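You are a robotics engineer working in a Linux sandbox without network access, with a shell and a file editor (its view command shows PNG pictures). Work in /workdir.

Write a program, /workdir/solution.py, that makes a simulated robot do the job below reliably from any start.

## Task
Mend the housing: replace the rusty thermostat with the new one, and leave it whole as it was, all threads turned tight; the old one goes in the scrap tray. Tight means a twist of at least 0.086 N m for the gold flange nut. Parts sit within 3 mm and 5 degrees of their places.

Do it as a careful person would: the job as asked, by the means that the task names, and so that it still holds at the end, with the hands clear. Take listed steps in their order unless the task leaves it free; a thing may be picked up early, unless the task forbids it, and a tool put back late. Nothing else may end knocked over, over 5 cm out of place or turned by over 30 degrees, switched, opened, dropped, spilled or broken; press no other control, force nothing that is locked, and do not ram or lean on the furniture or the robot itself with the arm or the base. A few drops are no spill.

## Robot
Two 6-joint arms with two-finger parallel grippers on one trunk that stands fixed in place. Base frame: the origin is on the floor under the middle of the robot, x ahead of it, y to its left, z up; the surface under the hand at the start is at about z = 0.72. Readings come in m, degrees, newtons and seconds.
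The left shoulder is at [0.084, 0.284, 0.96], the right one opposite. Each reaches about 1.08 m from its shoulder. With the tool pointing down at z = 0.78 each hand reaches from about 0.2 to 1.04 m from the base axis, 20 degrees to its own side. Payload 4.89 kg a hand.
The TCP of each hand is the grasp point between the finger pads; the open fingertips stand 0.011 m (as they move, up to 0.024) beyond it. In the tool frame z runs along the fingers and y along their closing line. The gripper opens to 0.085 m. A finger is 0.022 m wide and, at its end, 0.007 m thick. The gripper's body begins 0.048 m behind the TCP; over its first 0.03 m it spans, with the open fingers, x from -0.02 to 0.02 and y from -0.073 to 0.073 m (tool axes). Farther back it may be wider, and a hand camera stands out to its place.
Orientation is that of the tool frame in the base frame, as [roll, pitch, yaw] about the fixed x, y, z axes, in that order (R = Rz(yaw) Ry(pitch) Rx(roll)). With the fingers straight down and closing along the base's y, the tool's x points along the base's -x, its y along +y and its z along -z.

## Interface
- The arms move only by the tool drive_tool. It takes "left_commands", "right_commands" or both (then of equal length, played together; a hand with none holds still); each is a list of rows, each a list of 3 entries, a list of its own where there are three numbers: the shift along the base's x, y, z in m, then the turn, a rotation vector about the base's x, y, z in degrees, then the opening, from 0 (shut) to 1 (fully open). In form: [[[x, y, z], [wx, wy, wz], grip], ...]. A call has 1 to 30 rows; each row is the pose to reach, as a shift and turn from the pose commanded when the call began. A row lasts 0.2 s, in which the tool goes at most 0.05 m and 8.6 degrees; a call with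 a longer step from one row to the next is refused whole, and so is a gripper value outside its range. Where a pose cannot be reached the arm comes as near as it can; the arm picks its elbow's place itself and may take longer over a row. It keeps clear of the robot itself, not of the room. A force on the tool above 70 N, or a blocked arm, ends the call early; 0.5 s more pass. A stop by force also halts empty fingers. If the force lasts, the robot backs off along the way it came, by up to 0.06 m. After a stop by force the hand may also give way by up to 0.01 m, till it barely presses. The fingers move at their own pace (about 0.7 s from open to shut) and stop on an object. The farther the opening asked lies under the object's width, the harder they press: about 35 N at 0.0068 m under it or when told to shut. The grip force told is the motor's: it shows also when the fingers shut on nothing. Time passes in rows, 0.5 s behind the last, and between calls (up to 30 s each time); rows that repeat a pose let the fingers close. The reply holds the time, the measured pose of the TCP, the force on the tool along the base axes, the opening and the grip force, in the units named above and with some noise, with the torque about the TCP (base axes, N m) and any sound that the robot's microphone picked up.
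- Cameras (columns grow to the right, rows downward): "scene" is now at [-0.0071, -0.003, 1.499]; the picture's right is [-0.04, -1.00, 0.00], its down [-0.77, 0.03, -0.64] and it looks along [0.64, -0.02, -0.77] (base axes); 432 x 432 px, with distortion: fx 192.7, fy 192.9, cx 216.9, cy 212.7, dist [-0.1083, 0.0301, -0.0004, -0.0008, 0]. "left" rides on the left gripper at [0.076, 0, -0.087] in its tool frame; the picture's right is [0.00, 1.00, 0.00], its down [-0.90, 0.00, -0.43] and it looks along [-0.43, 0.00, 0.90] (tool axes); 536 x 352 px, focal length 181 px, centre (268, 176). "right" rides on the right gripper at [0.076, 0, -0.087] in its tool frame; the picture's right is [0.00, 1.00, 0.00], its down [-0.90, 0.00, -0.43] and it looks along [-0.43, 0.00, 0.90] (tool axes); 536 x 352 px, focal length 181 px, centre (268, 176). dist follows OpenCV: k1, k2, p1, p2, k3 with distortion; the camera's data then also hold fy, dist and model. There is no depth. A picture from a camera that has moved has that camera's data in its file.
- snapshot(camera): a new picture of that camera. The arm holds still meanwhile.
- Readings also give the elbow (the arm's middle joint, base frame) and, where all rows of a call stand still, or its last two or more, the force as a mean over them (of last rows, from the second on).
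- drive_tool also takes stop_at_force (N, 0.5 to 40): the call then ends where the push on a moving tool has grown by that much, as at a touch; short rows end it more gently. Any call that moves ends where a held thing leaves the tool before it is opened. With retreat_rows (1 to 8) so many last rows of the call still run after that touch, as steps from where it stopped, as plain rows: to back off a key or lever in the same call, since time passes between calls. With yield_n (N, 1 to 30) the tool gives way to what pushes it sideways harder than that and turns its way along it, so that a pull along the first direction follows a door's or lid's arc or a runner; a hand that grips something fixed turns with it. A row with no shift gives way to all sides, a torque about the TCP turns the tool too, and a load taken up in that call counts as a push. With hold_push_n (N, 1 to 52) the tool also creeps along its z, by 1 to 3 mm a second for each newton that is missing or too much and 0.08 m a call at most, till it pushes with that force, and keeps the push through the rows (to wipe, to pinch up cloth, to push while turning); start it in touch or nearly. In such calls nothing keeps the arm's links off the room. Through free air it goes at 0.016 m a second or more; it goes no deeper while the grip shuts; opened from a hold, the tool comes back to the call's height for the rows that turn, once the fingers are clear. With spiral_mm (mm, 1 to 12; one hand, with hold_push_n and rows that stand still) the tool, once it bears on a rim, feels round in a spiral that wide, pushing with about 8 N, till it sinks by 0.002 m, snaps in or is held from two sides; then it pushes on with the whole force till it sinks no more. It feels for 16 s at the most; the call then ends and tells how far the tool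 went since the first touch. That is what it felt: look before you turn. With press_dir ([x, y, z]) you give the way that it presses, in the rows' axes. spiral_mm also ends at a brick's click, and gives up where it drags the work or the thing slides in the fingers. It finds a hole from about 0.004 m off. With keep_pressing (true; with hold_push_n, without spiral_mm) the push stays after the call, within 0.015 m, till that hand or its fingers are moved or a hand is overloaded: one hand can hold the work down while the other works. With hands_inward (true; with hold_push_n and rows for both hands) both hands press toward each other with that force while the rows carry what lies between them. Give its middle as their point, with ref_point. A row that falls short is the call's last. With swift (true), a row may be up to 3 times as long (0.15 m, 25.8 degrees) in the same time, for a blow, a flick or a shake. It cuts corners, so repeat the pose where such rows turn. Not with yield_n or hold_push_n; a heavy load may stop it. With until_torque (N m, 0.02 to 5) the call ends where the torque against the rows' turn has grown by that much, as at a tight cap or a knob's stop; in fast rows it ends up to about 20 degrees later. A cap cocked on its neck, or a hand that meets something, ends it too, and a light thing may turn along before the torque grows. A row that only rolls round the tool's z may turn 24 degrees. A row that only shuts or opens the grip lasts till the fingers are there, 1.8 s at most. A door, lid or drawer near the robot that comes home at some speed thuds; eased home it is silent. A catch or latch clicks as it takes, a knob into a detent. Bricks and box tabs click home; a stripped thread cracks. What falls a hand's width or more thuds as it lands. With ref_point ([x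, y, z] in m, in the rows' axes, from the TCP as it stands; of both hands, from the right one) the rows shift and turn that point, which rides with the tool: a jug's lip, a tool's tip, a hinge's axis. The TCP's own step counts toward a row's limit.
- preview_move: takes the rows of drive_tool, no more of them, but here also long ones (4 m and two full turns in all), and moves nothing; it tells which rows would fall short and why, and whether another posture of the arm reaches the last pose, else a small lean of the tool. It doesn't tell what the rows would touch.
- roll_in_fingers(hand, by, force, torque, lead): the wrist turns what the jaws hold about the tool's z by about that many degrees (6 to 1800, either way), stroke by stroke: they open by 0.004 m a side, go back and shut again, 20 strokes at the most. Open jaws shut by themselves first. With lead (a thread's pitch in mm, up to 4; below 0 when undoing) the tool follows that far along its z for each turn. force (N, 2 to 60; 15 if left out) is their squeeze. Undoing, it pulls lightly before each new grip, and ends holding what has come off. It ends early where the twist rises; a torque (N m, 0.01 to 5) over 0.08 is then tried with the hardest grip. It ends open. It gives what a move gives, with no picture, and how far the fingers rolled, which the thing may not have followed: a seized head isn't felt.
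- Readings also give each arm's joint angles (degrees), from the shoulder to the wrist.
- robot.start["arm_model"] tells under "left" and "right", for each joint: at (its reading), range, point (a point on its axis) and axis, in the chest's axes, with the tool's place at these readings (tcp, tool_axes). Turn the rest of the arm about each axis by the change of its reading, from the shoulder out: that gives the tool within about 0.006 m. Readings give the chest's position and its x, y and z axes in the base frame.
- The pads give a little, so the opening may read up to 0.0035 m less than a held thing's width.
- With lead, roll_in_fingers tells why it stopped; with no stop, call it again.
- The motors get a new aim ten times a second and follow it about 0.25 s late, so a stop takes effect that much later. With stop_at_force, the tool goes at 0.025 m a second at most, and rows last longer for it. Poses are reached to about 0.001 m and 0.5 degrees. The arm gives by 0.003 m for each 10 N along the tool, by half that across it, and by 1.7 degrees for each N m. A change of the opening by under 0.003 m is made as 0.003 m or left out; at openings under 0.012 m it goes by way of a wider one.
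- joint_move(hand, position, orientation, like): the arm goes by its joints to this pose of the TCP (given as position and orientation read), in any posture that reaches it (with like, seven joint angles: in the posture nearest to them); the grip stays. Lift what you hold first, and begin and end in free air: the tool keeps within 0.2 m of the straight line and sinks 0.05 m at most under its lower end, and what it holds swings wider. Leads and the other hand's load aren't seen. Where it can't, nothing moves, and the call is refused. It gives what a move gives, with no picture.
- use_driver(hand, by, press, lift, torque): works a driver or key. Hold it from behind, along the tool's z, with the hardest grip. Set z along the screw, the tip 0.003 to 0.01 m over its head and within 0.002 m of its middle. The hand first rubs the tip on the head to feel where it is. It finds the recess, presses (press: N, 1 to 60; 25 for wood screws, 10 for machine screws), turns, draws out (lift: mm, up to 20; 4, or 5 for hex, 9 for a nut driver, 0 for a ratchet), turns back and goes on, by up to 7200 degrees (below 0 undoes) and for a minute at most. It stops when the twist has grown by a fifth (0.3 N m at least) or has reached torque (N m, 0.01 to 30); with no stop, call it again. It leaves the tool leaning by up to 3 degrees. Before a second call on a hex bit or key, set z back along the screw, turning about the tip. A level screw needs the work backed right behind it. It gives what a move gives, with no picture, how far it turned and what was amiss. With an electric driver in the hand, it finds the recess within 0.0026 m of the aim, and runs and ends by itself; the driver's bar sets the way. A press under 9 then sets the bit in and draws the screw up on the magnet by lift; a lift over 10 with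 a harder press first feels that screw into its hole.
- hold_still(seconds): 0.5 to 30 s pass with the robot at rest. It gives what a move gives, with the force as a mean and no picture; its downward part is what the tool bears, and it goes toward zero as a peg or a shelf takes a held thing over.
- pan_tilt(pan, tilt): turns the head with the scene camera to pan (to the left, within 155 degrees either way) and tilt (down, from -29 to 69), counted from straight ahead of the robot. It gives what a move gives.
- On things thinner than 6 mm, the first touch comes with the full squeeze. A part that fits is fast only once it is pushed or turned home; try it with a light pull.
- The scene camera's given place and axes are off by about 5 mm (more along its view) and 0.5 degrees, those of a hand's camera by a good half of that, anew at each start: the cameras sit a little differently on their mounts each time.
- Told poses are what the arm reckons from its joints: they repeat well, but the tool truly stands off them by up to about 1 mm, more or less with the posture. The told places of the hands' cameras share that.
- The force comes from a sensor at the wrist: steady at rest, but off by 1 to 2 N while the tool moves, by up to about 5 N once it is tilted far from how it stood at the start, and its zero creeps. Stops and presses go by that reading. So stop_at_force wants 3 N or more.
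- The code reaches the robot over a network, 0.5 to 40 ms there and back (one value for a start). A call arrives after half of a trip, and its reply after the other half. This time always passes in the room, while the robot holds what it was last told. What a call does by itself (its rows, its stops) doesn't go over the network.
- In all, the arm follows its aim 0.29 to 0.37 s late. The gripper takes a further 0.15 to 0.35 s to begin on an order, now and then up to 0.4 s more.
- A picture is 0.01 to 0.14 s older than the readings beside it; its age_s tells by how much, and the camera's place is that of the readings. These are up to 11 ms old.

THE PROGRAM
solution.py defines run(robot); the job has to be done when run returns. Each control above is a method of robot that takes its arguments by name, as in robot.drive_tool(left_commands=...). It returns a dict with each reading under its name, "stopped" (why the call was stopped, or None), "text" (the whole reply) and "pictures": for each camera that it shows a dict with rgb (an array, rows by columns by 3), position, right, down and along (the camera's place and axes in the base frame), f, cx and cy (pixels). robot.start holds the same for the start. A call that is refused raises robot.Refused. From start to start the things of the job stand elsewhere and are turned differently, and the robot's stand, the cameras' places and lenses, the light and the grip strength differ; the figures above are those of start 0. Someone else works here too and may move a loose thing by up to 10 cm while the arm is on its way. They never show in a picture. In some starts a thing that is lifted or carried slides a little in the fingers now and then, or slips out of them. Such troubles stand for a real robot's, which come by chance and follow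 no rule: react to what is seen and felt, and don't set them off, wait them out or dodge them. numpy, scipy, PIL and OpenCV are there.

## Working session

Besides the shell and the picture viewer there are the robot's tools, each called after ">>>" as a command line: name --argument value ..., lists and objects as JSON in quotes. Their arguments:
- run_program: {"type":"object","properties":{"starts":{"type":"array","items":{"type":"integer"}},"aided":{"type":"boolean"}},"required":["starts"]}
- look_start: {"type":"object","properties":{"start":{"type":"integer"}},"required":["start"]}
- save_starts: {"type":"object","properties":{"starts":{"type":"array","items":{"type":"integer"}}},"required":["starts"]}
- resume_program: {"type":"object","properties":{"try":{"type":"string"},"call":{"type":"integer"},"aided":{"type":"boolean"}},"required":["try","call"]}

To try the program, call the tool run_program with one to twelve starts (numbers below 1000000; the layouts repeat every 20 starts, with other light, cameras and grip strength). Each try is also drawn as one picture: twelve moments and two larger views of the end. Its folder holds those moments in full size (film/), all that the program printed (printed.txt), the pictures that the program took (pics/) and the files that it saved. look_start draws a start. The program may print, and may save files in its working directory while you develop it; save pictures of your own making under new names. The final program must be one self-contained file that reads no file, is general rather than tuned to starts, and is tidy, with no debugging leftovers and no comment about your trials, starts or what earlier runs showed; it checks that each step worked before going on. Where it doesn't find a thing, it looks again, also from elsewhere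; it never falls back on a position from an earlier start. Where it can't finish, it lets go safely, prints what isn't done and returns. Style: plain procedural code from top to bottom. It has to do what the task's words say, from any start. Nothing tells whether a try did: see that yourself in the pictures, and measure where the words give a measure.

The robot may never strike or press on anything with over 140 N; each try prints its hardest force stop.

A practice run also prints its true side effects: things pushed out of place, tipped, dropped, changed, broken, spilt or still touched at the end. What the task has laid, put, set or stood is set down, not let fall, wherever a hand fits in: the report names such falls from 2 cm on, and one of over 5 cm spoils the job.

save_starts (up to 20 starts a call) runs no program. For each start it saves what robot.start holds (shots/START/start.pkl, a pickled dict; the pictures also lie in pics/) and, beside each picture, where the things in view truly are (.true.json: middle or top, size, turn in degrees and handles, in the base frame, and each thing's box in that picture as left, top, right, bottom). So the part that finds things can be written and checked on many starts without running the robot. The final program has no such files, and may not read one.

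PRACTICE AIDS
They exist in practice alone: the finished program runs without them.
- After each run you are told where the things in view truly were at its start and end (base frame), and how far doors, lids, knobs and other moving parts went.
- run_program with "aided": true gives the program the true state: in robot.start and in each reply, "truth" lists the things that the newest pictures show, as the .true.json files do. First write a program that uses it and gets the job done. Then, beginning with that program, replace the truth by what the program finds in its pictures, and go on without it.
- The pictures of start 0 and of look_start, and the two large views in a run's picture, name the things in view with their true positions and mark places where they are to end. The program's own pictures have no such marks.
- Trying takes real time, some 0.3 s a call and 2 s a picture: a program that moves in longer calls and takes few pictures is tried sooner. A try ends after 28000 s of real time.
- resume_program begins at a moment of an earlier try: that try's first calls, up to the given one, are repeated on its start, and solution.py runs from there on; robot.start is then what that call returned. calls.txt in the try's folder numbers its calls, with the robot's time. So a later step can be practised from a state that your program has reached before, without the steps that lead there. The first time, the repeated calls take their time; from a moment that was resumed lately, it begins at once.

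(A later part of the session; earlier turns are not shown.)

View /workdir/pics/m201b.png

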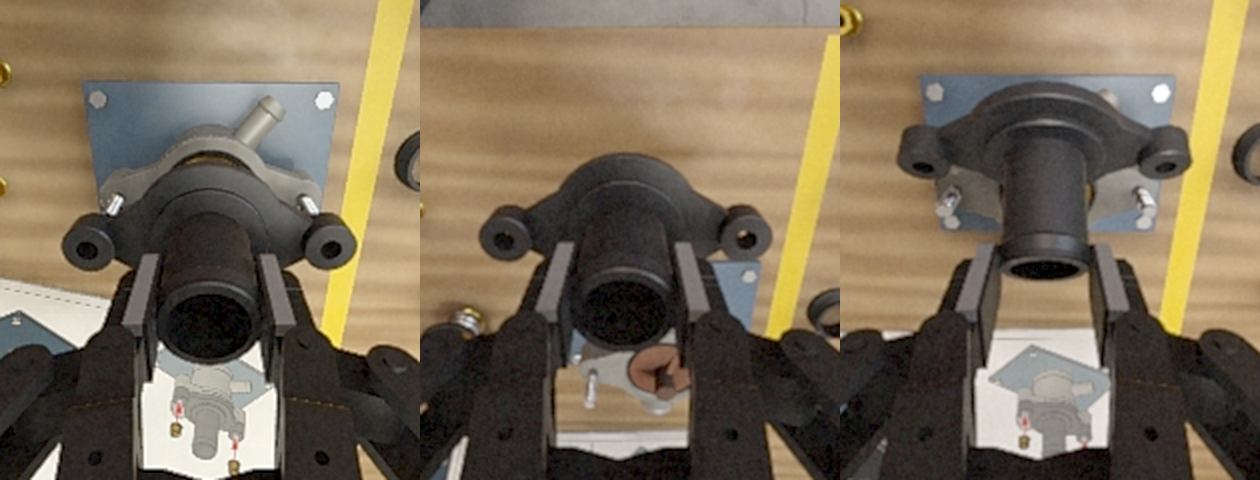

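```bash
cd /workdir; cp solution.py dev/final_v1.py; cat > solution.py <<'E'
def run(robot):
    def show(t, r):
        print(t, r["time"], r["left_position"], r["left_grip_width"], r["left_grip_force"], r["left_contact_force"], r["stopped"],
              [l for l in r["text"].split("\n") if "heard" in l or "sound" in l],
              [(t["centre"], t["tilt"]) for t in r.get("truth", []) if "outlet" in t["name"]])
    show("start", robot.start)
    for k in range(4):
        show("pic", robot.snapshot(camera="left"))
        show("still", robot.hold_still(seconds=0.5))
E
```

```text
(no output)
```

>>> resume_program --try "023_start201" --call 141 --aided true

```text
start 201: the program crashed; ended at 320 s after 1 calls; force stops 0; side effects: ts outlet is still touched; picture: runs/024_start201/film.png
truly, at the start (base frame, m): new thermostat middle [0.663, -0.011, 0.745], turned 124.0 degrees; coolant outlet middle [0.774, 0.112, 0.809], turned -135.0 degrees; gold flange nut middle [0.81, 0.148, 0.799], turned -135.0 degrees; gold flange nut middle [0.739, 0.077, 0.799], turned -135.0 degrees; scrap tray top [0.544, -0.075, 0.724], turned 150.0 degrees; scrap tray middle [0.544, -0.075, 0.735], turned 150.0 degrees; piston middle [0.798, 0.305, 0.733], turned 135.0 degrees; leaflet middle [0.862, -0.156, 0.853], turned -134.0 degrees
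truly, at the end (base frame, m): new thermostat middle [0.775, 0.112, 0.775], turned -134.0 degrees; coolant outlet middle [0.762, 0.125, 0.833], turned -135.0 degrees; gold flange nut middle [0.574, 0.053, 0.725], turned -15.0 degrees; gold flange nut middle [0.63, 0.088, 0.725], turned -15.0 degrees; rusty thermostat middle [0.543, -0.076, 0.749], turned -135.0 degrees; scrap tray top [0.544, -0.075, 0.724], turned 150.0 degrees; dust boot middle [0.876, 0.221, 0.728], turned 135.0 degrees; piston middle [0.798, 0.305, 0.733], turned 135.0 degrees; grease tub middle [0.99, 0.173, 0.732], turned -135.0 degrees; outer pad middle [0.938, 0.269, 0.728], turned -43.0 degrees; leaflet middle [0.862, -0.156, 0.853], turned -134.0 degrees; inner pad middle [0.85, 0.358, 0.728], turned -45.0 degrees; scrap tray middle [0.544, -0.075, 0.735], turned 150.0 degrees; green box inner wall middle [0.978, 0.345, 0.721], turned to -0.0 degrees (shut 90.0, open 0.0); green box wall top middle [0.997, 0.364, 0.721], turned to -0.0 degrees (shut 90.0, open 0.0); green box front wall middle [1.016, 0.383, 0.721], turned to -0.0 degrees (shut 90.0, open 0.0)
truly, parts that move: green box inner wall turns from 90 (shut) to 0 (open) degrees: -0 at the start, -0 to -0 on the way, -0 at the end; green box wall top turns from 90 (shut) to 0 (open) degrees: -0 at the start, -0 to -0 on the way, -0 at the end; green box left front ear turns from 90 (shut) to 0 (open) degrees: -0 at the start, -0 to -0 on the way, -0 at the end; green box front wall turns from 90 (shut) to 0 (open) degrees: -0 at the start, -0 to -0 on the way, -0 at the end; green box right front ear turns from 90 (shut) to 0 (open) degrees: -0 at the start, -0 to -0 on the way, -0 at the end
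start 319.8 [0.7742, 0.113, 0.8754] 0.0328 38.3 [-2.0, 0.6, -0.8] None [] [([0.762, 0.125, 0.833], 39)]
Traceback (most recent call last):
  File "solution.py", line 8, in run
    show("pic", robot.snapshot(camera="left"))
    ~~~~^^^^^^^^^^^^^^^^^^^^^^^^^^^^^^^^^^^^^^
  File "solution.py", line 3, in show
    print(t, r["time"], r["left_position"], r["left_grip_width"], r["left_grip_force"], r["left_contact_force"], r["stopped"],
             ~^^^^^^^^
KeyError: 'time'
```

```bash
cd /workdir; cp dev/final_v1.py solution.py; wc -l solution.py
```

```text
1389 solution.py
```

```bash
cd /workdir; cat > solution.py <<'E'
def run(robot):
    for k in range(4):
        r = robot.hold_still(seconds=0.5)
        p = robot.snapshot(camera="left")
        print(r["time"], r["left_position"], r["left_grip_width"], r["left_grip_force"], r["left_contact_force"], r["stopped"],
              [l for l in r["text"].split("\n") if "heard" in l or "sound" in l],
              [(t["name"], t["centre"], t["tilt"]) for t in p.get("truth", []) if "outlet" in t["name"] or "new th" in t["name"]])
E
```

```text
(no output)
```

>>> resume_program --try "023_start201" --call 141 --aided true

```text
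start 201: the program ran to its end; ended at 324 s after 8 calls; force stops 0; side effects: ts outlet is still touched; picture: runs/025_start201/film.png
truly, at the start (base frame, m): new thermostat middle [0.663, -0.011, 0.745], turned 124.0 degrees; coolant outlet middle [0.774, 0.112, 0.809], turned -135.0 degrees; gold flange nut middle [0.81, 0.148, 0.799], turned -135.0 degrees; gold flange nut middle [0.739, 0.077, 0.799], turned -135.0 degrees; scrap tray top [0.544, -0.075, 0.724], turned 150.0 degrees; scrap tray middle [0.544, -0.075, 0.735], turned 150.0 degrees; piston middle [0.798, 0.305, 0.733], turned 135.0 degrees; leaflet middle [0.862, -0.156, 0.853], turned -134.0 degrees
truly, at the end (base frame, m): new thermostat middle [0.775, 0.112, 0.775], turned -134.0 degrees; coolant outlet middle [0.762, 0.125, 0.833], turned -135.0 degrees; gold flange nut middle [0.574, 0.053, 0.725], turned -15.0 degrees; gold flange nut middle [0.63, 0.088, 0.725], turned -15.0 degrees; rusty thermostat middle [0.543, -0.076, 0.749], turned -135.0 degrees; scrap tray top [0.544, -0.075, 0.724], turned 150.0 degrees; dust boot middle [0.876, 0.221, 0.728], turned 135.0 degrees; piston middle [0.798, 0.305, 0.733], turned 135.0 degrees; grease tub middle [0.99, 0.173, 0.732], turned -135.0 degrees; outer pad middle [0.938, 0.269, 0.728], turned -43.0 degrees; leaflet middle [0.862, -0.156, 0.853], turned -134.0 degrees; inner pad middle [0.85, 0.358, 0.728], turned -45.0 degrees; scrap tray middle [0.544, -0.075, 0.735], turned 150.0 degrees; green box inner wall middle [0.978, 0.345, 0.721], turned to -0.0 degrees (shut 90.0, open 0.0); green box wall top middle [0.997, 0.364, 0.721], turned to -0.0 degrees (shut 90.0, open 0.0); green box front wall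 middle [1.016, 0.383, 0.721], turned to -0.0 degrees (shut 90.0, open 0.0)
truly, parts that move: green box inner wall turns from 90 (shut) to 0 (open) degrees: -0 at the start, -0 to -0 on the way, -0 at the end; green box wall top turns from 90 (shut) to 0 (open) degrees: -0 at the start, -0 to -0 on the way, -0 at the end; green box front wall turns from 90 (shut) to 0 (open) degrees: -0 at the start, -0 to -0 on the way, -0 at the end
320.8 [0.7742, 0.1129, 0.8756] 0.0328 38.7 [-1.9, 0.3, -1.1] None [] [('new thermostat', [0.775, 0.112, 0.775], 3), ('coolant outlet', [0.762, 0.125, 0.833], 39)]
321.9 [0.7742, 0.1129, 0.8756] 0.0328 39.1 [-2.0, 0.5, -0.9] None [] [('new thermostat', [0.775, 0.112, 0.775], 3), ('coolant outlet', [0.762, 0.125, 0.833], 39)]
322.9 [0.7742, 0.1129, 0.8756] 0.0328 38.7 [-1.6, 0.4, -1.2] None [] [('new thermostat', [0.775, 0.112, 0.775], 3), ('coolant outlet', [0.762, 0.125, 0.833], 39)]
323.9 [0.7742, 0.1129, 0.8756] 0.0328 38.6 [-1.7, 0.2, -1.1] None [] [('new thermostat', [0.775, 0.112, 0.775], 3), ('coolant outlet', [0.762, 0.125, 0.833], 39)]
```

```bash
cd /workdir; cp dev/final_v1.py solution.py; wc -l solution.py
```

```text
1389 solution.py
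```

```bash
cd /workdir; python3 - <<'E'
import re,glob,collections
H=collections.defaultdict(list); S=[]
for d in sorted(glob.glob('runs/0*_*')):
    if int(d[5:8])<9: continue
    try: L=open(d+'/log.txt').read().split('\n')
    except: continue
    prev=None
    for l in L:
        m=re.match(r'#(\d+) t[\d.]+ (\S+) \[([-\d., ]+)\] y\S+ (lean\d+)? F .* w ([\d.]+) g ([-\d.]+)(.*)',l)
        if not m: continue
        w,p,wd=m[2],eval(m[3]),float(m[5])
        if w.endswith('touch_down>lower') and 'recover' not in w and wd>0.005:
            kind='outlet' if wd>0.028 else 'ts' if 'scrap' in w else 'nut'
            H[kind].append((round((p[2]-0.72)*1000),d[5:]))
        if wd<0.001 and prev and prev>0.005 and 'left the tool' in l and 'pick_up' not in w:
            S.append((d[5:],w.replace('handle>','').replace('>travel',''),prev,p[2]))
        prev=wd
for k,v in H.items():
    c=collections.Counter(x for x,_ in v); print(k,sorted(c.items()))
print(len(S)); 
for s in S: print(s)
E
```

```text
nut [(26, 36), (27, 60), (28, 1)]
outlet [(38, 1), (40, 1), (43, 1), (47, 1), (54, 8), (55, 32), (56, 6), (60, 4), (64, 1)]
ts [(70, 2), (71, 40), (72, 8), (73, 2), (74, 1)]
16
('015_start41', 'lay_down>touch_down>lower', 0.0129, 0.8108)
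('015_start41', 'lay_down>carry', 0.0129, 0.8455)
('015_start41', 'lay_down>carry', 0.0329, 0.9009)
('015_start41', 'scrap>touch_down>lower', 0.0137, 0.8501)
('015_start41', 'fit>seat>carry', 0.0141, 0.8724)
('017_start102', 'lay_down>carry', 0.0329, 0.8751)
('017_start102', 'fit>seat>carry', 0.0329, 0.8523)
('017_start110', 'fit>seat>carry', 0.014, 0.8865)
('018_start119', 'scrap>carry', 0.0139, 0.8862)
('018_start119', 'screw_on>seat>carry', 0.0127, 0.8457)
('018_start119', 'screw_on>seat>carry', 0.0127, 0.8263)
('019_start56', 'lay_down>carry', 0.0128, 0.8464)
('019_start56', 'fit>seat>carry', 0.014, 0.8666)
('020_start56', 'fit>seat>carry', 0.0328, 0.8739)
('022_start126', 'fit>seat>carry', 0.0141, 0.8873)
('022_start129', 'screw_on>seat>carry', 0.0128, 0.8455)
```

```bash
cd /workdir && ls && ls dev && wc -l dev/p*.py && cmp solution.py dev/final_v1.py && cat dev/p1_head.py && cat dev/build.sh
```

```text
dev
pics
runs
shots
solution.py
start0
summ.py
b1.py
build.sh
cases.py
common.py
drops.py
drops2.py
drops3.py
e1.py
e2.py
e3.py
e4.py
e5.py
e6.py
extra.py
f1.py
f2.py
f3.py
f4.py
f5.py
final_v1.py
g1.py
g2.py
g3.py
g4.py
g5.py
inhand.py
lib.py
m1.py
m2.py
mkresume.py
mont.py
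old
old2
old3
old4
old5
p1_head.py
p2_see.py
p3_move.py
p4_job.py
stats.py
story.py
t1.py
t10.py
t11.py
t12.py
t13.py
t14.py
t2.py
t3.py
t4.py
t5.py
t6.py
t7.py
t8.py
t9.py
tail.py
vis0.py
  150 dev/p1_head.py
  391 dev/p2_see.py
  128 dev/p3_move.py
  720 dev/p4_job.py
 1389 total
"""Replace the rusty thermostat in the housing with the new one.

The left hand does the work and its camera finds everything. Lengths are in metres and
angles in degrees; the shapes of the parts are given in millimetres. A pose is a pair of a
position and a rotation matrix, and a part's origin is the middle of its underside.
"""
import cv2
import numpy as np
from scipy.optimize import least_squares
from scipy.spatial.transform import Rotation

UP = np.array([0.0, 0.0, 1.0])
BENCH_HEIGHT = 0.72
FULL_OPENING = 0.085
FAST_ROLL = 23.99
WRIST_MIDDLE = -25.0
LEANS = np.arange(-40, 41, 10)
RIGHT_PARK = np.array([0.40, -0.42, 1.12])
TRAVEL_HEIGHT = 0.16
CARRY_HEIGHT = 0.100

STUD_OFFSET = 0.050
FLANGE_HEIGHT = 0.060
NUT_SEAT_HEIGHT = 0.074
THERMOSTAT_SEAT_HEIGHT = 0.028
PITCH = 0.00125
THREAD_LENGTH = 0.0072
NUT_RELEASE = 0.022
TIGHT = 0.14
NUTS = (("first nut", -1), ("second nut", 1))
STEPS = ("take the first nut off", "take the second nut off", "take the outlet off",
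         "put the old thermostat in the tray", "put the new thermostat in", "put the outlet on",
         "turn the first nut tight", "turn the second nut tight")

state = {}


class Unfinished(Exception):
    """A step could not be done."""


class Astray(Exception):
    """A part has slipped from the fingers, or doesn't stand where and as it should."""


# ---------------------------------------------------------------- geometry and shapes

def spin(yaw):
    return Rotation.from_euler("z", yaw, degrees=True).as_matrix()


def turn(vector):
    return Rotation.from_rotvec(vector, degrees=True).as_matrix()


def turn_between(start, end):
    return Rotation.from_matrix(end @ start.T).as_rotvec(degrees=True)


def heading(yaw):
    return spin(yaw)[:, 0]


def wrap(angle, period=360.0):
    return (angle + period / 2) % period - period / 2


def yaw_of(rotation):
    return np.degrees(np.arctan2(rotation[1, 0] - rotation[0, 1], rotation[0, 0] + rotation[1, 1]))


def tilt_of(rotation):
    return np.degrees(np.arccos(np.clip(rotation[2, 2], -1, 1)))


def place(pose, points):
    return np.asarray(points) @ pose[1].T + pose[0]


def at_height(point, z):
    return np.array([point[0], point[1], z])


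def gap(a, b):
    return float(np.hypot(a[0] - b[0], a[1] - b[1]))


def ring(radius, z, x=0.0, sides=32):
    a = (np.arange(sides) + 0.5) * 2 * np.pi / sides
    return np.c_[x + radius * np.cos(a), radius * np.sin(a), np.full(sides, z)] / 1000


def drum(radius, low, high, x=0.0, sides=32):
    return np.r_[ring(radius, low, x, sides), ring(radius, high, x, sides)]


def block(xs, ys, zs):
    return np.array([[x, y, z] for x in xs for y in ys for z in zs]) / 1000


# A layer is a colour that stands out, the convex pieces that have it, and those that hide it.
# A paint gives each convex piece or face of a part with its material.
OUTLET_PIECES = [drum(33.7, 0, 7), np.r_[drum(29, 0, 7), drum(4.5, 0, 7, -50), drum(4.5, 0, 7, 50)],
                 drum(10.8, 0, 14, -50), drum(10.8, 0, 14, 50), drum(15, 7, 54),
                 np.r_[drum(16.6, 54, 56), ring(15.7, 58)]]
OUTLET = [("dark", OUTLET_PIECES, [])]
OUTLET_PAINT = [("grey", piece) for piece in OUTLET_PIECES]

COLLAR, HEXAGON, HOLE = drum(8.5, 0.5, 2, sides=24), drum(7.5, 2, 11, sides=6), ring(3.7, 11.1, sides=24)
NUT = [("gold", [COLLAR, HEXAGON], []), ("shade", [HOLE], [])]
NUT_PAINT = ([("speck", COLLAR), ("speck", HEXAGON[6:]), ("dark", HOLE), ("dark", ring(3.7, 0.5))]
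             + [("speck", HEXAGON[[i, (i + 1) % 6, i + 6, (i + 1) % 6 + 6]]) for i in range(6)])

STRUT_TOP = 42
PIN, SPRING = drum(6.5, 31, 50.7), drum(14, 0, 28)
DISC, RIM = ring(23.8, 31, sides=48), drum(26.2, 29, 31, sides=48)
THERMOSTAT = [("light", [DISC], [PIN]), ("dark", [RIM], [PIN, SPRING]), ("copper", [PIN], [])]
NEW_PAINT = [("brass", PIN), ("brass", DISC), ("dark", RIM), ("steel", SPRING)]
OLD_PAINT = [("rust", PIN), ("rust", RIM), ("rust", SPRING)]

PLATE = block((-79.6, 79.6), (-54.7, 54.7), (5.7,))
TOWER = [drum(36, 0, 70), block((-63, 63), (-14, 14), (45, 88)), drum(19, 60, 120)]
ROUND_NUTS = [drum(r, 74 + low, 74 + high, x) for x in (-50, 50) for r, low, high in ((9, 0, 2), (7.4, 2, 11))]
HOUSING = [("cool", [PLATE], TOWER), ("gold", ROUND_NUTS, [drum(17, 70, 118)])]

# Points on top of what the hand has to keep clear of: the housing, the leaflet behind it, the tray.
HOUSING_TOPS = np.concatenate([ring(36, 60), ring(28, 60), block((-14, 0, 14), (-40, -50, -62), (50,)),
                               ring(8, 48, 45) @ spin(-45), ring(8, 48, 60) @ spin(-45)]
                              + [ring(r, z, x) for x in (-50, 50) for r, z in ((12, 60), (4, 88))])
LEAFLET_TOPS = np.concatenate([block(range(-400, 401, 20), (-100 - back,), (min(2.6 * back, 265),))
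                               for back in range(10, 300, 20)])
TRAY_TOPS = np.concatenate([block(range(-60, 61, 6), (56, 60), (30,)) @ spin(yaw) for yaw in (0, 90, 180, 270)])


def finger_reach(opening):
    """How far the fingertips stand beyond the TCP."""
    return np.interp(opening, [0.02, 0.04, 0.06, FULL_OPENING], [0.024, 0.0225, 0.019, 0.011])


def fingertips(opening):
    return block((-11, 11), (-500 * opening, 500 * opening), (-1000 * finger_reach(opening),))


def hand_balls(opening):
    """Balls (x, y, z, radius) that cover the fingers, their links, the camera and the wrist."""
    half, tip = 500 * opening, -1000 * finger_reach(opening)
    side = [(x, half + 4, tip + z, 5.5) for x in (-6, 6) for z in (5, 15, 25, 35)]
    side += [(0, half + 14, tip + 48, 17), (0, 6 + half / 2, 45, 21), (0, 42 + half / 4, 58, 22)]
    body = [(-80, 0, 105, 32), (0, 0, 85, 42), (0, 0, 130, 45), (0, 0, 185, 55), (0, 0, 242, 70)]
    return np.r_[side, np.multiply(side, [1, -1, 1, 1]), body] / 1000
#!/bin/bash
cd /workdir
cat dev/p1_head.py dev/p2_see.py dev/p3_move.py dev/p4_job.py > solution.py
if [ "$1" != final ]; then
  echo; [ -n "$2" ] && cat $2 >> solution.py
  echo 'TRACE = ["spot_housing", "spot_tray", "free_spot", "recognise", "locate", "sightings", "plan_pick", "stands_free", "check_hold", "sits_at", "touch_down"]' >> solution.py
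  cat dev/tail.py >> solution.py
fi
python3 -c "import ast;ast.parse(open('solution.py').read())" && wc -l solution.py
```

```bash
cd /workdir && cat dev/p4_job.py
```

```text
# ---------------------------------------------------------------- looking for the parts

# grip: the TCP's height on an upright part, and width: the fingers' opening on it there.
# side: where along its axis a lying part is taken, and how wide it is there.
# rests: the tilts and rolls in which a part can lie; levels: the heights its middle can then have.
# sure: the likeness that a fallen part must show before the hand reaches for it.
KINDS = {
    "nut": dict(layers=NUT, score=score_nut, cell=0.001, period=60, radius=0.009, size=0.008, middle=0.005,
                grip=0.0272, width=0.0128, opening=0.026, hover=0.040, side=(0.004, 0.017),
                rests=((0, 0), (103, 0), (96, 30), (180, 0)), levels=(0.008, 0.065, 0.086), sure=0.95),
    "outlet": dict(layers=OUTLET, score=score_outlet, cell=0.002, period=180, radius=0.061, size=0.028, middle=0.022,
                   grip=0.055, width=0.0328, opening=0.052, hover=0.045, side=(0.038, 0.030),
                   rests=((0, 0), (109, 28), (109, -28)), levels=(0.024, 0.085), sure=0.85),
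    "thermostat": dict(layers=THERMOSTAT, score=score_thermostat, cell=0.002, period=120, radius=0.026, size=0.020,
                       middle=0.027, grip=0.067, width=0.0140, opening=0.030, hover=0.035, side=(0.030, 0.052),
                       rests=((0, 0), (69, 0), (125, 0)), levels=(0.026, 0.055, 0.085), sure=0.9),
}
PAINTS = {"first nut": NUT_PAINT, "second nut": NUT_PAINT, "outlet": OUTLET_PAINT,
          "old thermostat": OLD_PAINT, "new thermostat": NEW_PAINT}


def kind_of(name):
    return KINDS[name.split()[-1]]


def corners(name, pose):
    return place(pose, np.concatenate([piece for _, piece in PAINTS[name]]))


def middle_of(name, pose):
    return place(pose, kind_of(name)["middle"] * UP)


def others(name):
    return [(other, pose) for other, pose in state["places"].items() if other != name]


def on_housing(x=0.0, y=0.0, z=0.0):
    return place(state["housing"], [x, y, z])


def work_yaw():
    """The hand's yaw with the fingers closing along the line of the studs."""
    return yaw_of(state["housing"][1]) - 90


def clearance(name, pose, opening):
    """How far the hand at a pose, and on its way straight down to it, keeps from all but the named part."""
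    tops = [place(state["housing"], np.r_[HOUSING_TOPS, LEAFLET_TOPS]), place(state["tray"], TRAY_TOPS)]
    tops = np.concatenate(tops + [corners(other, at) for other, at in others(name)])
    balls = hand_balls(opening)
    apart = place(pose, balls[:, :3])[:, None] - tops
    apart[..., 2] = np.maximum(apart[..., 2], 0)
    return float((np.linalg.norm(apart, axis=2) - balls[:, 3:]).min())


def room_to_roll(name, position, opening):
    return min(clearance(name, (position, spin(yaw)), opening) for yaw in range(0, 360, 30))


def overview(number=0):
    """A picture of the bench round the housing; each number is another point of view."""
    along, back, yaw = ((-0.10, 0.045, 0), (-0.03, 0.0, -50), (-0.17, 0.06, 40), (0.0, 0.10, 10))[number % 4]
    state["overview"] = look_from(on_housing(along, back, 0.29), work_yaw() + yaw)
    return state["overview"]


def find_housing():
    for target, yaw in (((0.62, 0.06), -45), ((0.7, 0.15), 0), ((0.55, -0.15), -90), ((0.6, 0.3), 30)):
        view = look_from(at_height(target, BENCH_HEIGHT + 0.33), yaw)
        score, pose = spot_housing([view], target) if view else (0, None)
        if score > 0.2:
            state["housing"] = pose[0], spin(WRIST_MIDDLE + 90 + wrap(yaw_of(pose[1]) - WRIST_MIDDLE - 90, 180))
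            return
    raise Unfinished("the housing was not found")


def feel_bench():
    """Touch a bare spot of the bench with the fingertips to learn its height."""
    spot, reach = free_spot("first nut"), finger_reach(0.02)
    travel(spot + (reach + 0.02) * UP, spin(work_yaw()), opening=0.02)
    if not lower(spot[2] + reach - 0.02):
        raise Unfinished("the bench was not where it seemed to be")
    state["bench"] = hand()[0][2] - reach
    state["housing"] = at_height(state["housing"][0], state["bench"]), state["housing"][1]
    move(hand()[0] + 0.1 * UP)
    move(opening=0.06)


def measure_housing():
    """Fit the housing and the camera's mount to several pictures, and return these."""
    views = [state["overview"]]
    for yaws in ((90, 0, -90), (-45, 45)):
        views += [look_from(on_housing(z=TRAVEL_HEIGHT), work_yaw() + yaw) for yaw in yaws]
        pose, support = refine(views, HOUSING, state["housing"], [10, 10, 0, 0, 0, 5], (7, 5, 3, 2, 1.5, 1.5), True)
        if support > 0.45:
            state["housing"] = pose
            return views
    raise Unfinished("the housing could not be measured")


def locate_tray(views=()):
    for number in range(-len(views), 4):
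        score, pose = spot_tray([views[number] if number < 0 else overview(number)], on_housing())
        if score > 0.42:
            state["tray"] = pose
            return
    raise Unfinished("the scrap tray was not found")


def free_spot(name):
    """A bare place in the strip before the housing, toward the tray, with room for the part and the hand."""
    cell, radius = 0.004, kind_of(name)["radius"]
    grid = plan_grid(on_housing(), 0.35, cell, state["bench"])
    limits = [bare_distance([state["overview"]], grid, cell) - max(radius + 0.01, 0.035),
              distances(grid, on_housing()) - 0.13]
    limits += [distances(grid, on_housing(side * STUD_OFFSET)) - 0.09 for _, side in NUTS]
    limits += [distances(grid, spot) - 0.04 for spot in state["bad spots"]]
    for other, pose in others(name):
        if pose[0][2] < state["bench"] + 0.02:
            limits.append(distances(grid, pose[0]) - radius - kind_of(other)["radius"]
                          - (0.012 if "outlet" in (name, other) else 0.034))
        elif other == "outlet":
            limits.append(distances(grid, free_spot(other)) - radius - kind_of(other)["radius"] - 0.02)
    room = np.min(limits, axis=0)
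    local, tray = ((points - on_housing()) @ state["housing"][1] for points in (grid, state["tray"][0]))
    outside = np.maximum(np.abs(local[..., 1] - 0.06) - 0.08, 0)
    outside += 2 * np.maximum(-local[..., 0] * np.sign(tray[0]) - 0.06, 0)
    score = 10 * np.minimum(room, 0) + np.minimum(room, 0.015) - 0.3 * distances(grid, on_housing()) - outside
    return peak(score, grid)[1]


def recognise(name, views, around, half):
    """The pose of an upright part on the bench within some distance of a point, or None."""
    kind = kind_of(name)
    grid = plan_grid(around, half + kind["radius"] + 0.012, kind["cell"], state["bench"])
    allowed = distances(grid, around) <= half
    allowed &= sample(covered(views[0], TOWER, state["housing"]), project(views[0], grid + kind["middle"] * UP)) < 0.5
    for other, pose in others(name):
        allowed &= distances(grid, pose[0]) > min(kind_of(other)["radius"], 0.034) + 0.005
    peaks = [peak(score * allowed, grid) + (yaw,) for score, yaw in kind["score"](views, grid, kind["cell"])]
    best, found = 0.3, None
    for score, position, yaw in best_first(peaks)[:3]:
        if score > 0.15:
            freedom = [4, 4, 0, 0, 0, 10 if name == "outlet" else 0]
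            pose, support = refine(views, kind["layers"], (position, spin(yaw)), freedom)
            if support > best:
                best, found = support, pose
    return found


def search(name, views=()):
    """Look for an upright part all round the housing, from one point of view after another."""
    for number in range(-len(views), 4):
        view = views[number] if number < 0 else overview(number)
        last = state["places"].get(name, state["housing"])[0]
        pose = recognise(name, [view], last, 0.13) or recognise(name, [view], on_housing(), 0.35)
        if pose:
            return pose
    return None


def grip_pose(name, pose):
    """The hand's pose that holds an upright part."""
    kind = kind_of(name)
    return pose[0] + kind["grip"] * UP, spin(work_yaw() + wrap(yaw_of(pose[1]) - 90 - work_yaw(), kind["period"]))


def aside(rotation, angle):
    """The hand rolled by an angle, toward the middle of the wrist's range."""
    yaw = wrist_yaw(rotation)
    return spin(yaw + (angle if yaw < WRIST_MIDDLE else -angle))


def stands_free(name, pose):
    """Whether a part stands upright on the bench with room for the hand all round."""
    kind = kind_of(name)
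    return (tilt_of(pose[1]) < 6 and pose[0][2] < state["bench"] + 0.0035
            and room_to_roll(name, pose[0] + kind["grip"] * UP, kind["opening"]) > 0)


def locate(name):
    """Bring the open hand over a loose part and measure its pose, following it if it was moved."""
    kind, known = kind_of(name), state["places"][name]
    for _ in range(6):
        if not stands_free(name, known):
            break
        position, rotation = grip_pose(name, known)
        travel(position + (kind["hover"] + 0.02) * UP, aside(rotation, 70), opening=kind["opening"])
        views = [look()]
        move(position + kind["hover"] * UP, rotation)
        views.append(look())
        early, late = (recognise(name, [view], known[0], 0.03) for view in views)
        if early and late and gap(early[0], late[0]) < 0.002 and gap(late[0], known[0]) < 0.012:
            pose = recognise(name, views, late[0], 0.004) or late
            if name.endswith("nut"):
                pose = pose[0], known[1]
            state["places"][name] = with_struts(views, pose) if name.endswith("thermostat") else pose
            return state["places"][name]
        known = late or search(name)
        if not known:
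            break
        state["places"][name] = known
    raise Astray


# ---------------------------------------------------------------- looking for a part that has fallen

def look_round(name, point, height):
    """Four pictures round a point, from a height or as near to it as the hand has room."""
    position, views = at_height(point, height), []
    while room_to_roll(name, position, 0.04) < 0.01:
        position = position + 0.01 * UP
    for yaw in WRIST_MIDDLE + np.array([-135, -45, 45, 135]):
        travel(position, spin(yaw), position[2] if views else None, 0.04)
        views.append(with_detail(look()))
    return views


def vacant(name, points):
    """Which points are not taken up by another part that could be mistaken for the named one."""
    alike = [(other, pose) for other, pose in others(name) if name == "old thermostat" or "outlet" not in (name, other)]
    return np.all([np.linalg.norm(points - middle_of(other, pose), axis=-1) > kind_of(other)["size"] + 0.004
                   for other, pose in alike], axis=0)


def likely_spots(name, views, around, half):
    """Points at which the views agree on a patch of the part's materials and size, the best first."""
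    kind, spots = kind_of(name), []
    size, cell = kind["size"], kind["size"] / 6
    for level in kind["levels"]:
        grid = plan_grid(around, half + 3 * size, cell, state["bench"] + level)
        maps = {material: plan(views, material, grid) for material in dict(PAINTS[name])}
        score = patchiness(np.mean([maps[material] for material, _ in PAINTS[name]], axis=0), cell, size)
        score *= (distances(grid, around) < half) * np.exp(-distances(grid, around) / 0.2)
        score *= vacant(name, grid) & (distances(grid, on_housing()) < (0.07 if level > 0.03 else 1))
        for _ in range(8):
            spots.append(peak(score, grid))
            score *= distances(grid, spots[-1][1]) > max(0.8 * size, half / 20)
    spots = best_first(spots)
    return [point for score, point in spots[:8] if score > max(0.2 * spots[0][0], 0.01)]


def sightings(name, views, around, half):
    """Ratings and poses of a part, lying in any way, within some distance of a point; the best first."""
    kind, size, found = kind_of(name), kind_of(name)["size"], []
    rests = kind["rests"][1:] if name in state["felt wrong"] else kind["rests"]

    def by_foot(pose):
        return place(pose, -kind["middle"] * UP), pose[1]

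    def rate(pose):
        tilt = tilt_of(pose[1])
        oddness = 0.003 * min(abs(tilt - rest) for rest, _ in rests) + 0.15 * (tilt > 140)
        return likeness(views, PAINTS[name], by_foot(pose)) - oddness

    for spot in likely_spots(name, views, around, half):
        tries = []
        for tilt, roll in rests:
            poses = [(spot, spin(yaw) @ turn([tilt, 0, 0]) @ spin(roll)) for yaw in range(0, 360, 20)]
            tries += [climb(rate, pose, size, [0.25]) for pose in sorted(poses, key=rate)[-3 if tilt % 180 else -1:]]
        found += [climb(rate, pose, size, [0.12, 0.06]) for _, pose in tries[:1] + best_first(tries[1:])[:2]]
    return [(score, by_foot(pose)) for score, pose in best_first(found) if vacant(name, pose[0])]


def find_astray(name):
    """Look for a part where it was last, then all over the bench, and make sure from close by how it lies."""
    size, visited = kind_of(name)["size"], []
    for around in [state["places"][name][0]] + [on_housing(*at) for at in ((-0.05, 0.12), (-0.22, 0.05), (0.1, 0))]:
        views = look_round(name, around, state["bench"] + TRAVEL_HEIGHT)
        for score, pose in sightings(name, views, around, 0.3)[:5]:
            middle = middle_of(name, pose)
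            if score < 0.5 or any(gap(middle, point) < size and score < earlier + 0.1 for earlier, point in visited):
                continue
            visited.append((score, middle))
            close = look_round(name, middle, corners(name, pose)[:, 2].max() + 0.045)
            found = sightings(name, close, middle, size + 0.012)
            if found and found[0][0] > kind_of(name)["sure"]:
                state["felt wrong"].discard(name)
                state["places"][name] = found[0][1]
                return found[0][1]
    raise Unfinished(f"the {name} is lost")


# ---------------------------------------------------------------- taking and putting

def hold_upright(name, foot_height):
    """Note that the fingers hold an upright part on their middle line."""
    state["held"], state["hold"] = name, ((foot_height - hand()[0][2]) * UP, spin(90))


def check_hold():
    """Look at the outlet in the fingers: its ears show if it has turned. Returns False if it has slid far."""
    if state["held"] != "outlet":
        return True
    seen, support = refine([look()], OUTLET, held_pose(), [3, 3, 3, 0, 0, 10], (8, 5, 3, 2, 1.5))
    slide = yaw_of(seen[1] @ held_pose()[1].T)
    if support > 0.4 and abs(slide) > 1.5:
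        state["hold"] = state["hold"][0], state["hold"][1] @ spin(slide)
    return support > 0.4


def shut_on(name):
    """Shut the fingers. Returns whether they stop at the upright part's width."""
    move(opening=0.0)
    return kind_of(name)["width"] - 0.0012 < width() < kind_of(name)["width"] + 0.0026


def take(name, position, rotation):
    """From above a part: come down on it and shut the fingers. Returns whether they hold it."""
    move(at_height(position, position[2] + 0.016), rotation, step=0.02)
< truncated lines 314-360 >
...urn min((turn([0, lean, 0]) for lean in LEANS), key=lambda lean: tilt_of(lean @ hold) + 0.3 * tilt_of(lean))


def plan_pick(name, pose, opening):
    """A pose of the hand that takes a part as it lies, has room, and leans so that the part can be stood up."""
    kind, axis, lying = kind_of(name), pose[1][:, 2], tilt_of(pose[1]) > 30
    along = kind["side"][0] if lying else kind["grip"] - finger_reach(kind["width"]) + 0.01
    floor, plans = corners(name, pose)[:, 2].min() + 0.001, []
    for yaw in np.degrees(np.arctan2(axis[1], axis[0])) + np.arange(0, 360, 15):
        askew = abs(spin(yaw)[:, 1] @ axis)
        if (lying and askew > 0.2) or abs(wrap(yaw - WRIST_MIDDLE)) > 140:
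            continue
        for lean in LEANS:
            rotation = spin(yaw) @ turn([0, lean, 0])
            position = place(pose, along * UP) + rotation[:, 2] * (finger_reach(opening - 0.014) - 0.01)
            position[2] += max(floor - place((position, rotation), fingertips(opening - 0.014))[:, 2].min(), 0)
            hold = rotation.T @ pose[1]
            left_over = 0 if name == "old thermostat" else tilt_of(best_lean(hold) @ hold)
            room = min(clearance(name, (position, rotation), opening), 0.006)
            awkward = 0.3 * abs(lean) + 20 * askew + 0.01 * abs(wrap(yaw - work_yaw()))
            plans.append((8000 * room - left_over - awkward, position, rotation))
    return best_first(plans)[0][1:]


def pick_up(name, pose):
    """Pick a part up wherever and however it lies."""
    kind = kind_of(name)
    if tilt_of(pose[1]) <= 30:
        pose = pose[0], pose[1] if tilt_of(pose[1]) > 12 else spin(yaw_of(pose[1]))
    wide = kind["side"][1] if tilt_of(pose[1]) > 30 else kind["width"]
    position, rotation = plan_pick(name, pose, wide + 0.014)
    travel(position + 0.01 * UP, rotation, max(state["bench"] + TRAVEL_HEIGHT, position[2] + 0.07), wide + 0.014)
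    if lower(position[2]):
        move(hand()[0] + 0.001 * UP)
    move(opening=0.0)
    if not 0.62 * wide < width() < wide + 0.004:
        move(hand()[0] + 0.03 * UP, opening=wide + 0.014, step=0.02)
        raise Astray
    position, rotation = hand()
    state["held"], state["hold"] = name, ((pose[0] - position) @ rotation, rotation.T @ pose[1])
    lift()


def carry(position, rotation):
    """Bring the hand with its part above a position. A nut goes round the outlet's spigot."""
    start, via = state["aim"][0], []
    nearest = min(gap(start + share * (position - start), on_housing()) for share in np.linspace(0, 1, 30))
    if state["held"].endswith("nut") and nearest < STUD_OFFSET - 0.004:
        ends = sorted((start, position), key=lambda point: gap(point, on_housing()))
        side = state["housing"][1][:, 1]
        via = [ends[0] + 0.06 * side * (1 if (ends[1] - on_housing()) @ side > 0 else -1)]
    travel(at_height(position, carry_height()), rotation, carry_height(), via=via)


def release():
    """Open the fingers and lift them clear of the part."""
    hover = kind_of(state["held"])["hover"]
    let_go(width() + 0.016)
    move(state["aim"][0] + hover * UP, step=0.02)


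def touch_down(height):
    """Lower the held part till it touches. Returns whether it does so on a surface at this height."""
    lowest = np.r_[corners(state["held"], held_pose()), place(hand(), fingertips(width()))][:, 2].min()
    goal = hand()[0][2] + height - lowest
    return lower(goal - 0.015, 3.5) and hand()[0][2] < goal + 0.006


def lay_down(name):
    """Stand the held part on bare bench, as upright as the hand can lean."""
    lean = best_lean(state["hold"][1])
    for second_try in (False, True):
        spot, plans = free_spot(name), []
        for yaw in work_yaw() + np.array([0, 30, -30, 60, -60, 90, -90, 120, 150]):
            plans.append(hand_for((spot + 0.005 * UP, spin(yaw) @ lean @ state["hold"][1])))
        carry(*max(plans, key=lambda pose: min(clearance(name, pose, width() + 0.016), 0.012)))
        check_hold()
        if touch_down(spot[2]):
            release()
            position, rotation = state["places"][name]
            state["places"][name] = at_height(position, spot[2]), spin(yaw_of(rotation))
            return
        if second_try:
            release()
            raise Astray
        state["bad spots"].append(spot)
        overview()


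def recover(name):
    """Find a part that has gone astray and see to it that it stands free on the bench."""
    for _ in range(4):
        pose = find_astray(name)
        if stands_free(name, pose):
            state["places"][name] = at_height(pose[0], state["bench"]), spin(yaw_of(pose[1]))
            return
        if name in state["studs"] and gap(pose[0], state["studs"][name]) < 0.003 and tilt_of(pose[1]) < 12:
            unscrew(name)
        else:
            pick_up(name, pose)
        lay_down(name)
    raise Unfinished(f"the {name} could not be stood up")


def seat(name, pose, rim):
    """Lower the held part into its place; where it comes down on the rim, feel round for the way in."""
    def touch(offset):
        position, rotation = hand_for(pose)
        move(at_height(position + offset, state["aim"][0][2]), rotation)
        settle()
        lower(position[2] - 0.005)
        return hand()[0][2] - position[2]

    carry(*hand_for(pose))
    offsets = [np.zeros(3)] + [r / 1000 * heading(a + 25 * r) for r in (1.2, 2.4) for a in range(0, 360, 60)]
    heights = []
    while len(heights) < len(offsets) and check_hold() and max(heights, default=0) < rim + 0.005:
        heights.append(touch(offsets[len(heights)]))
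        if heights[-1] < rim / 3:
            return
        move(hand()[0] + 0.004 * UP)
    stepped = len(heights) == len(offsets) and np.ptp(heights) > rim / 2
    if not stepped or touch(offsets[np.argmin(heights)]) > min(heights) + 0.001:
        lay_down(name)
        raise Astray


def sits_at(name, pose):
    """Look at a part from two sides. Returns whether it sits at a pose."""
    kind = kind_of(name)
    position = pose[0] + (kind["grip"] + kind["hover"]) * UP
    views = [look_from(position, work_yaw() + yaw, position[2]) for yaw in (50, -50)]
    seen, support = refine(views, kind["layers"], pose, [3, 3, 3, 4, 4, 5 if name == "outlet" else 0])
    in_place = gap(seen[0], pose[0]) < 0.002 and abs(seen[0][2] - pose[0][2]) < 0.003
    return support > 0.4 and in_place and tilt_of(seen[1]) < 4


# ---------------------------------------------------------------- the threads

def stroke_ends():
    middle = WRIST_MIDDLE - 10 + wrap(work_yaw() - WRIST_MIDDLE + 10, 60)
    return middle - 119.9, middle + 119.9


def regrip(position, yaw):
    """Open a little, roll back and take the nut again."""
    rows = rows_to(state["aim"], position, spin(yaw), NUT_RELEASE)
    drive(rows + rows_to(rows[-1], opening=0.0))
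    if not 0.0115 < width() < 0.0155:
        move(position + 0.03 * UP, opening=NUT_RELEASE, step=0.02)
        raise Astray


def comes_off(name):
    """Pull lightly on the gripped nut. If it comes along, it is held from then on."""
    before = state["aim"][0].copy(), hand()[0][2]
    move(before[0] + 0.003 * UP, wait=1)
    if hand()[0][2] < before[1] + 0.0017:
        move(before[0])
        return False
    hold_upright(name, hand()[0][2] - KINDS["nut"]["grip"])
    return True


def unscrew(name):
    """Turn a nut off its stud, under a light pull at the thread's end, and feel meanwhile where the stud stands."""
    first, last = stroke_ends()
    grip, felt = KINDS["nut"]["grip"], state["felt at"].setdefault(name, [])
    position, top = state["places"][name][0] + grip * UP, state["bench"] + NUT_SEAT_HEIGHT + THREAD_LENGTH + grip
    travel(position + 0.025 * UP, spin(first), opening=0.024)
    if not take(name, position, spin(first)):
        raise Unfinished(f"the {name} could not be gripped")
    for _ in range(16):
        felt.append(hand()[0])
        if position[2] > top - 0.0003:
            move(position + 0.002 * UP)
        move(rotation=spin(last))
        felt.append(hand()[0])
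        position = at_height(np.mean(felt[-8:], axis=0), min(position[2] + PITCH * (last - first) / 360, top))
        state["studs"][name] = at_height(position, state["bench"])
        if position[2] > top - 0.0003 and comes_off(name):
            move(at_height(position, carry_height()), step=0.01)
            return
        regrip(position, first)
    raise Unfinished(f"the {name} did not come off")


def twist():
    return state["reply"]["left_ft_torque"][2]


def tighten(zero):
    """Turn on in small steps. Returns whether the nut then holds against the wanted twist."""
    twists = [0.0]
    for step in range(14):
        move(rotation=spin(wrist_yaw(state["aim"][1]) - (2.5 if twists[-1] < TIGHT - 0.03 else 1.2)), wait=1)
        twists.append(twist() - zero)
        if np.mean(twists[-2:]) > TIGHT or np.mean(twists[-5:]) > TIGHT - 0.02:
            return True
        if step > 3 and np.mean(twists[-3:]) < 0.04:
            break
    return False


def screw_on(name):
    """Set the held nut on its stud and turn it tight."""
    last, first = stroke_ends()
    stud, grip = state["studs"][name], KINDS["nut"]["grip"]
    seat(name, (stud + (NUT_SEAT_HEIGHT + THREAD_LENGTH) * UP, spin(work_yaw() + 90)), 0.006)
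    let_go(NUT_RELEASE)
    settle()
    idle = [twist()]
    bottom = stud[2] + NUT_SEAT_HEIGHT + grip
    z, yaw = min(hand()[0][2], bottom + THREAD_LENGTH + 0.001) - 0.001, first
    for stroke in range(16):
        regrip(at_height(stud, max(z, bottom)), yaw)
        idle.append(twist())
        z -= PITCH * (first - last) / 360
        near_end = z < bottom - 0.0005
        if move(rotation=spin(last), roll=8 if near_end else FAST_ROLL, until_torque=0.1 if near_end else 0.15):
            if wrist_yaw(state["aim"][1]) > last + 30 and tighten(np.median(idle)):
                break
        elif stroke == 2 and comes_off(name):
            lay_down(name)
            raise Astray
        yaw = first - (first - wrist_yaw(state["aim"][1]) + 1) % 60 + 1
    else:
        raise Unfinished(f"the {name} did not get tight")
    state["places"][name] = at_height(stud, max(z, bottom) - grip), spin(0)
    move(hand()[0] + 0.035 * UP, opening=NUT_RELEASE, step=0.02)
    if z > bottom + 0.002:
        unscrew(name)
        lay_down(name)
        raise Astray


# ---------------------------------------------------------------- the job

def lift_out(name):
    """Take the outlet or the thermostat from its place in the middle of the housing."""
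    kind, foot = kind_of(name), state["seats"][name][0]
    position = foot + kind["grip"] * UP
    travel(position + kind["hover"] * UP, spin(work_yaw()), opening=kind["opening"])
    if not take(name, position, spin(work_yaw())):
        move(position + kind["hover"] * UP, opening=kind["opening"], step=0.02)
        raise Astray
    hold_upright(name, foot[2])
    lift()


def note_seats():
    """Where the parts sit in the housing, which is best known by its studs once these have been felt."""
    if state["studs"]:
        first, second = (state["studs"][name] for name, _ in NUTS)
        state["housing"] = (first + second) / 2, spin(np.degrees(np.arctan2(*(second - first)[1::-1])))
    for name, height in (("outlet", FLANGE_HEIGHT), ("old thermostat", THERMOSTAT_SEAT_HEIGHT)):
        state["places"][name] = state["seats"][name] = on_housing(z=height), state["housing"][1]


def note_struts():
    """The new thermostat is to point its struts as the old one does, to the nearest sixth of a turn."""
    position, rotation = state["seats"]["old thermostat"]
    views = [look_from(on_housing(z=0.135), work_yaw() + yaw, state["bench"] + 0.135) for yaw in (-70, 0)]
    turned = wrap(yaw_of(with_struts(views, (position, rotation))[1] @ rotation.T), 120)
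    state["seats"]["new thermostat"] = position, rotation @ spin(60 * round(turned / 60))


def scrap(name):
    """Set the held part down in the tray, following the tray if it was moved."""
    for _ in range(6):
        floor, upright = state["tray"][0] + 0.004 * UP, spin(wrist_yaw(state["aim"][1]))
        carry(floor, upright)
        locate_tray([look()])
        if gap(state["tray"][0], floor) < 0.008 and touch_down(floor[2]):
            release()
            return
    raise Unfinished(f"the {name} could not be put in the tray")


def fit(name):
    """Put the held part in its place in the housing and see that it sits there."""
    seat(name, state["seats"][name], 0.027 if name == "outlet" else 0.003)
    release()
    if not sits_at(name, state["seats"][name]):
        raise Astray


def handle(name, get, put):
    """Get a part and put it where it goes. If it goes astray, find it and go on from there."""
    for attempt in range(8):
        try:
            if attempt == 0:
                get(name)
            elif put is scrap:
                pick_up(name, find_astray(name))
            else:
                recover(name)
                if put is lay_down:
                    break
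                fetch(name)
            put(name)
            break
        except Astray:
            print(f"Looking for the {name} again.")
    else:
        raise Unfinished(f"the {name} could not be brought to its place")
    state["steps done"] += 1


def mend():
    park_right_hand()
    find_housing()
    locate_tray()
    feel_bench()
    views = measure_housing()
    note_seats()
    for name, side in NUTS:
        state["places"][name] = on_housing(side * STUD_OFFSET, 0, NUT_SEAT_HEIGHT), spin(0)
    spare = search("new thermostat", views)
    if not spare:
        raise Unfinished("the new thermostat was not found")
    state["places"]["new thermostat"] = spare

    for name, _ in NUTS:
        handle(name, unscrew, lay_down)
    note_seats()
    locate_tray()
    handle("outlet", lift_out, lay_down)
    note_struts()
    handle("old thermostat", lift_out, scrap)
    handle("new thermostat", fetch, fit)
    handle("outlet", fetch, fit)
    for name, _ in NUTS:
        handle(name, fetch, screw_on)


def stand_clear():
    """Set down what the fingers hold, open them and lift the hand."""
    if state["held"]:
        try:
            lay_down(state["held"])
        except (Unfinished, Astray):
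            state["held"] = None
            lower(state["bench"])
    move(opening=width() + 0.01)
    move(hand()[0] + 0.05 * UP, step=0.02)
    move(at_height(hand()[0], state["bench"] + 0.29))


def run(robot):
    state.clear()
    state.update({"robot": robot, "reply": robot.start, "wood": None, "mount": np.zeros(6), "bench": BENCH_HEIGHT,
                  "held": None, "places": {}, "seats": {}, "studs": {}, "bad spots": [], "felt wrong": set(),
                  "felt at": {}, "steps done": 0})
    state["aim"] = hand() + (FULL_OPENING,)
    try:
        mend()
        print("The housing is mended.")
    except (Unfinished, robot.Refused) as trouble:
        print(f"Stopped: {trouble}. Not done: {'; '.join(STEPS[state['steps done']:])}.")
    stand_clear()
```

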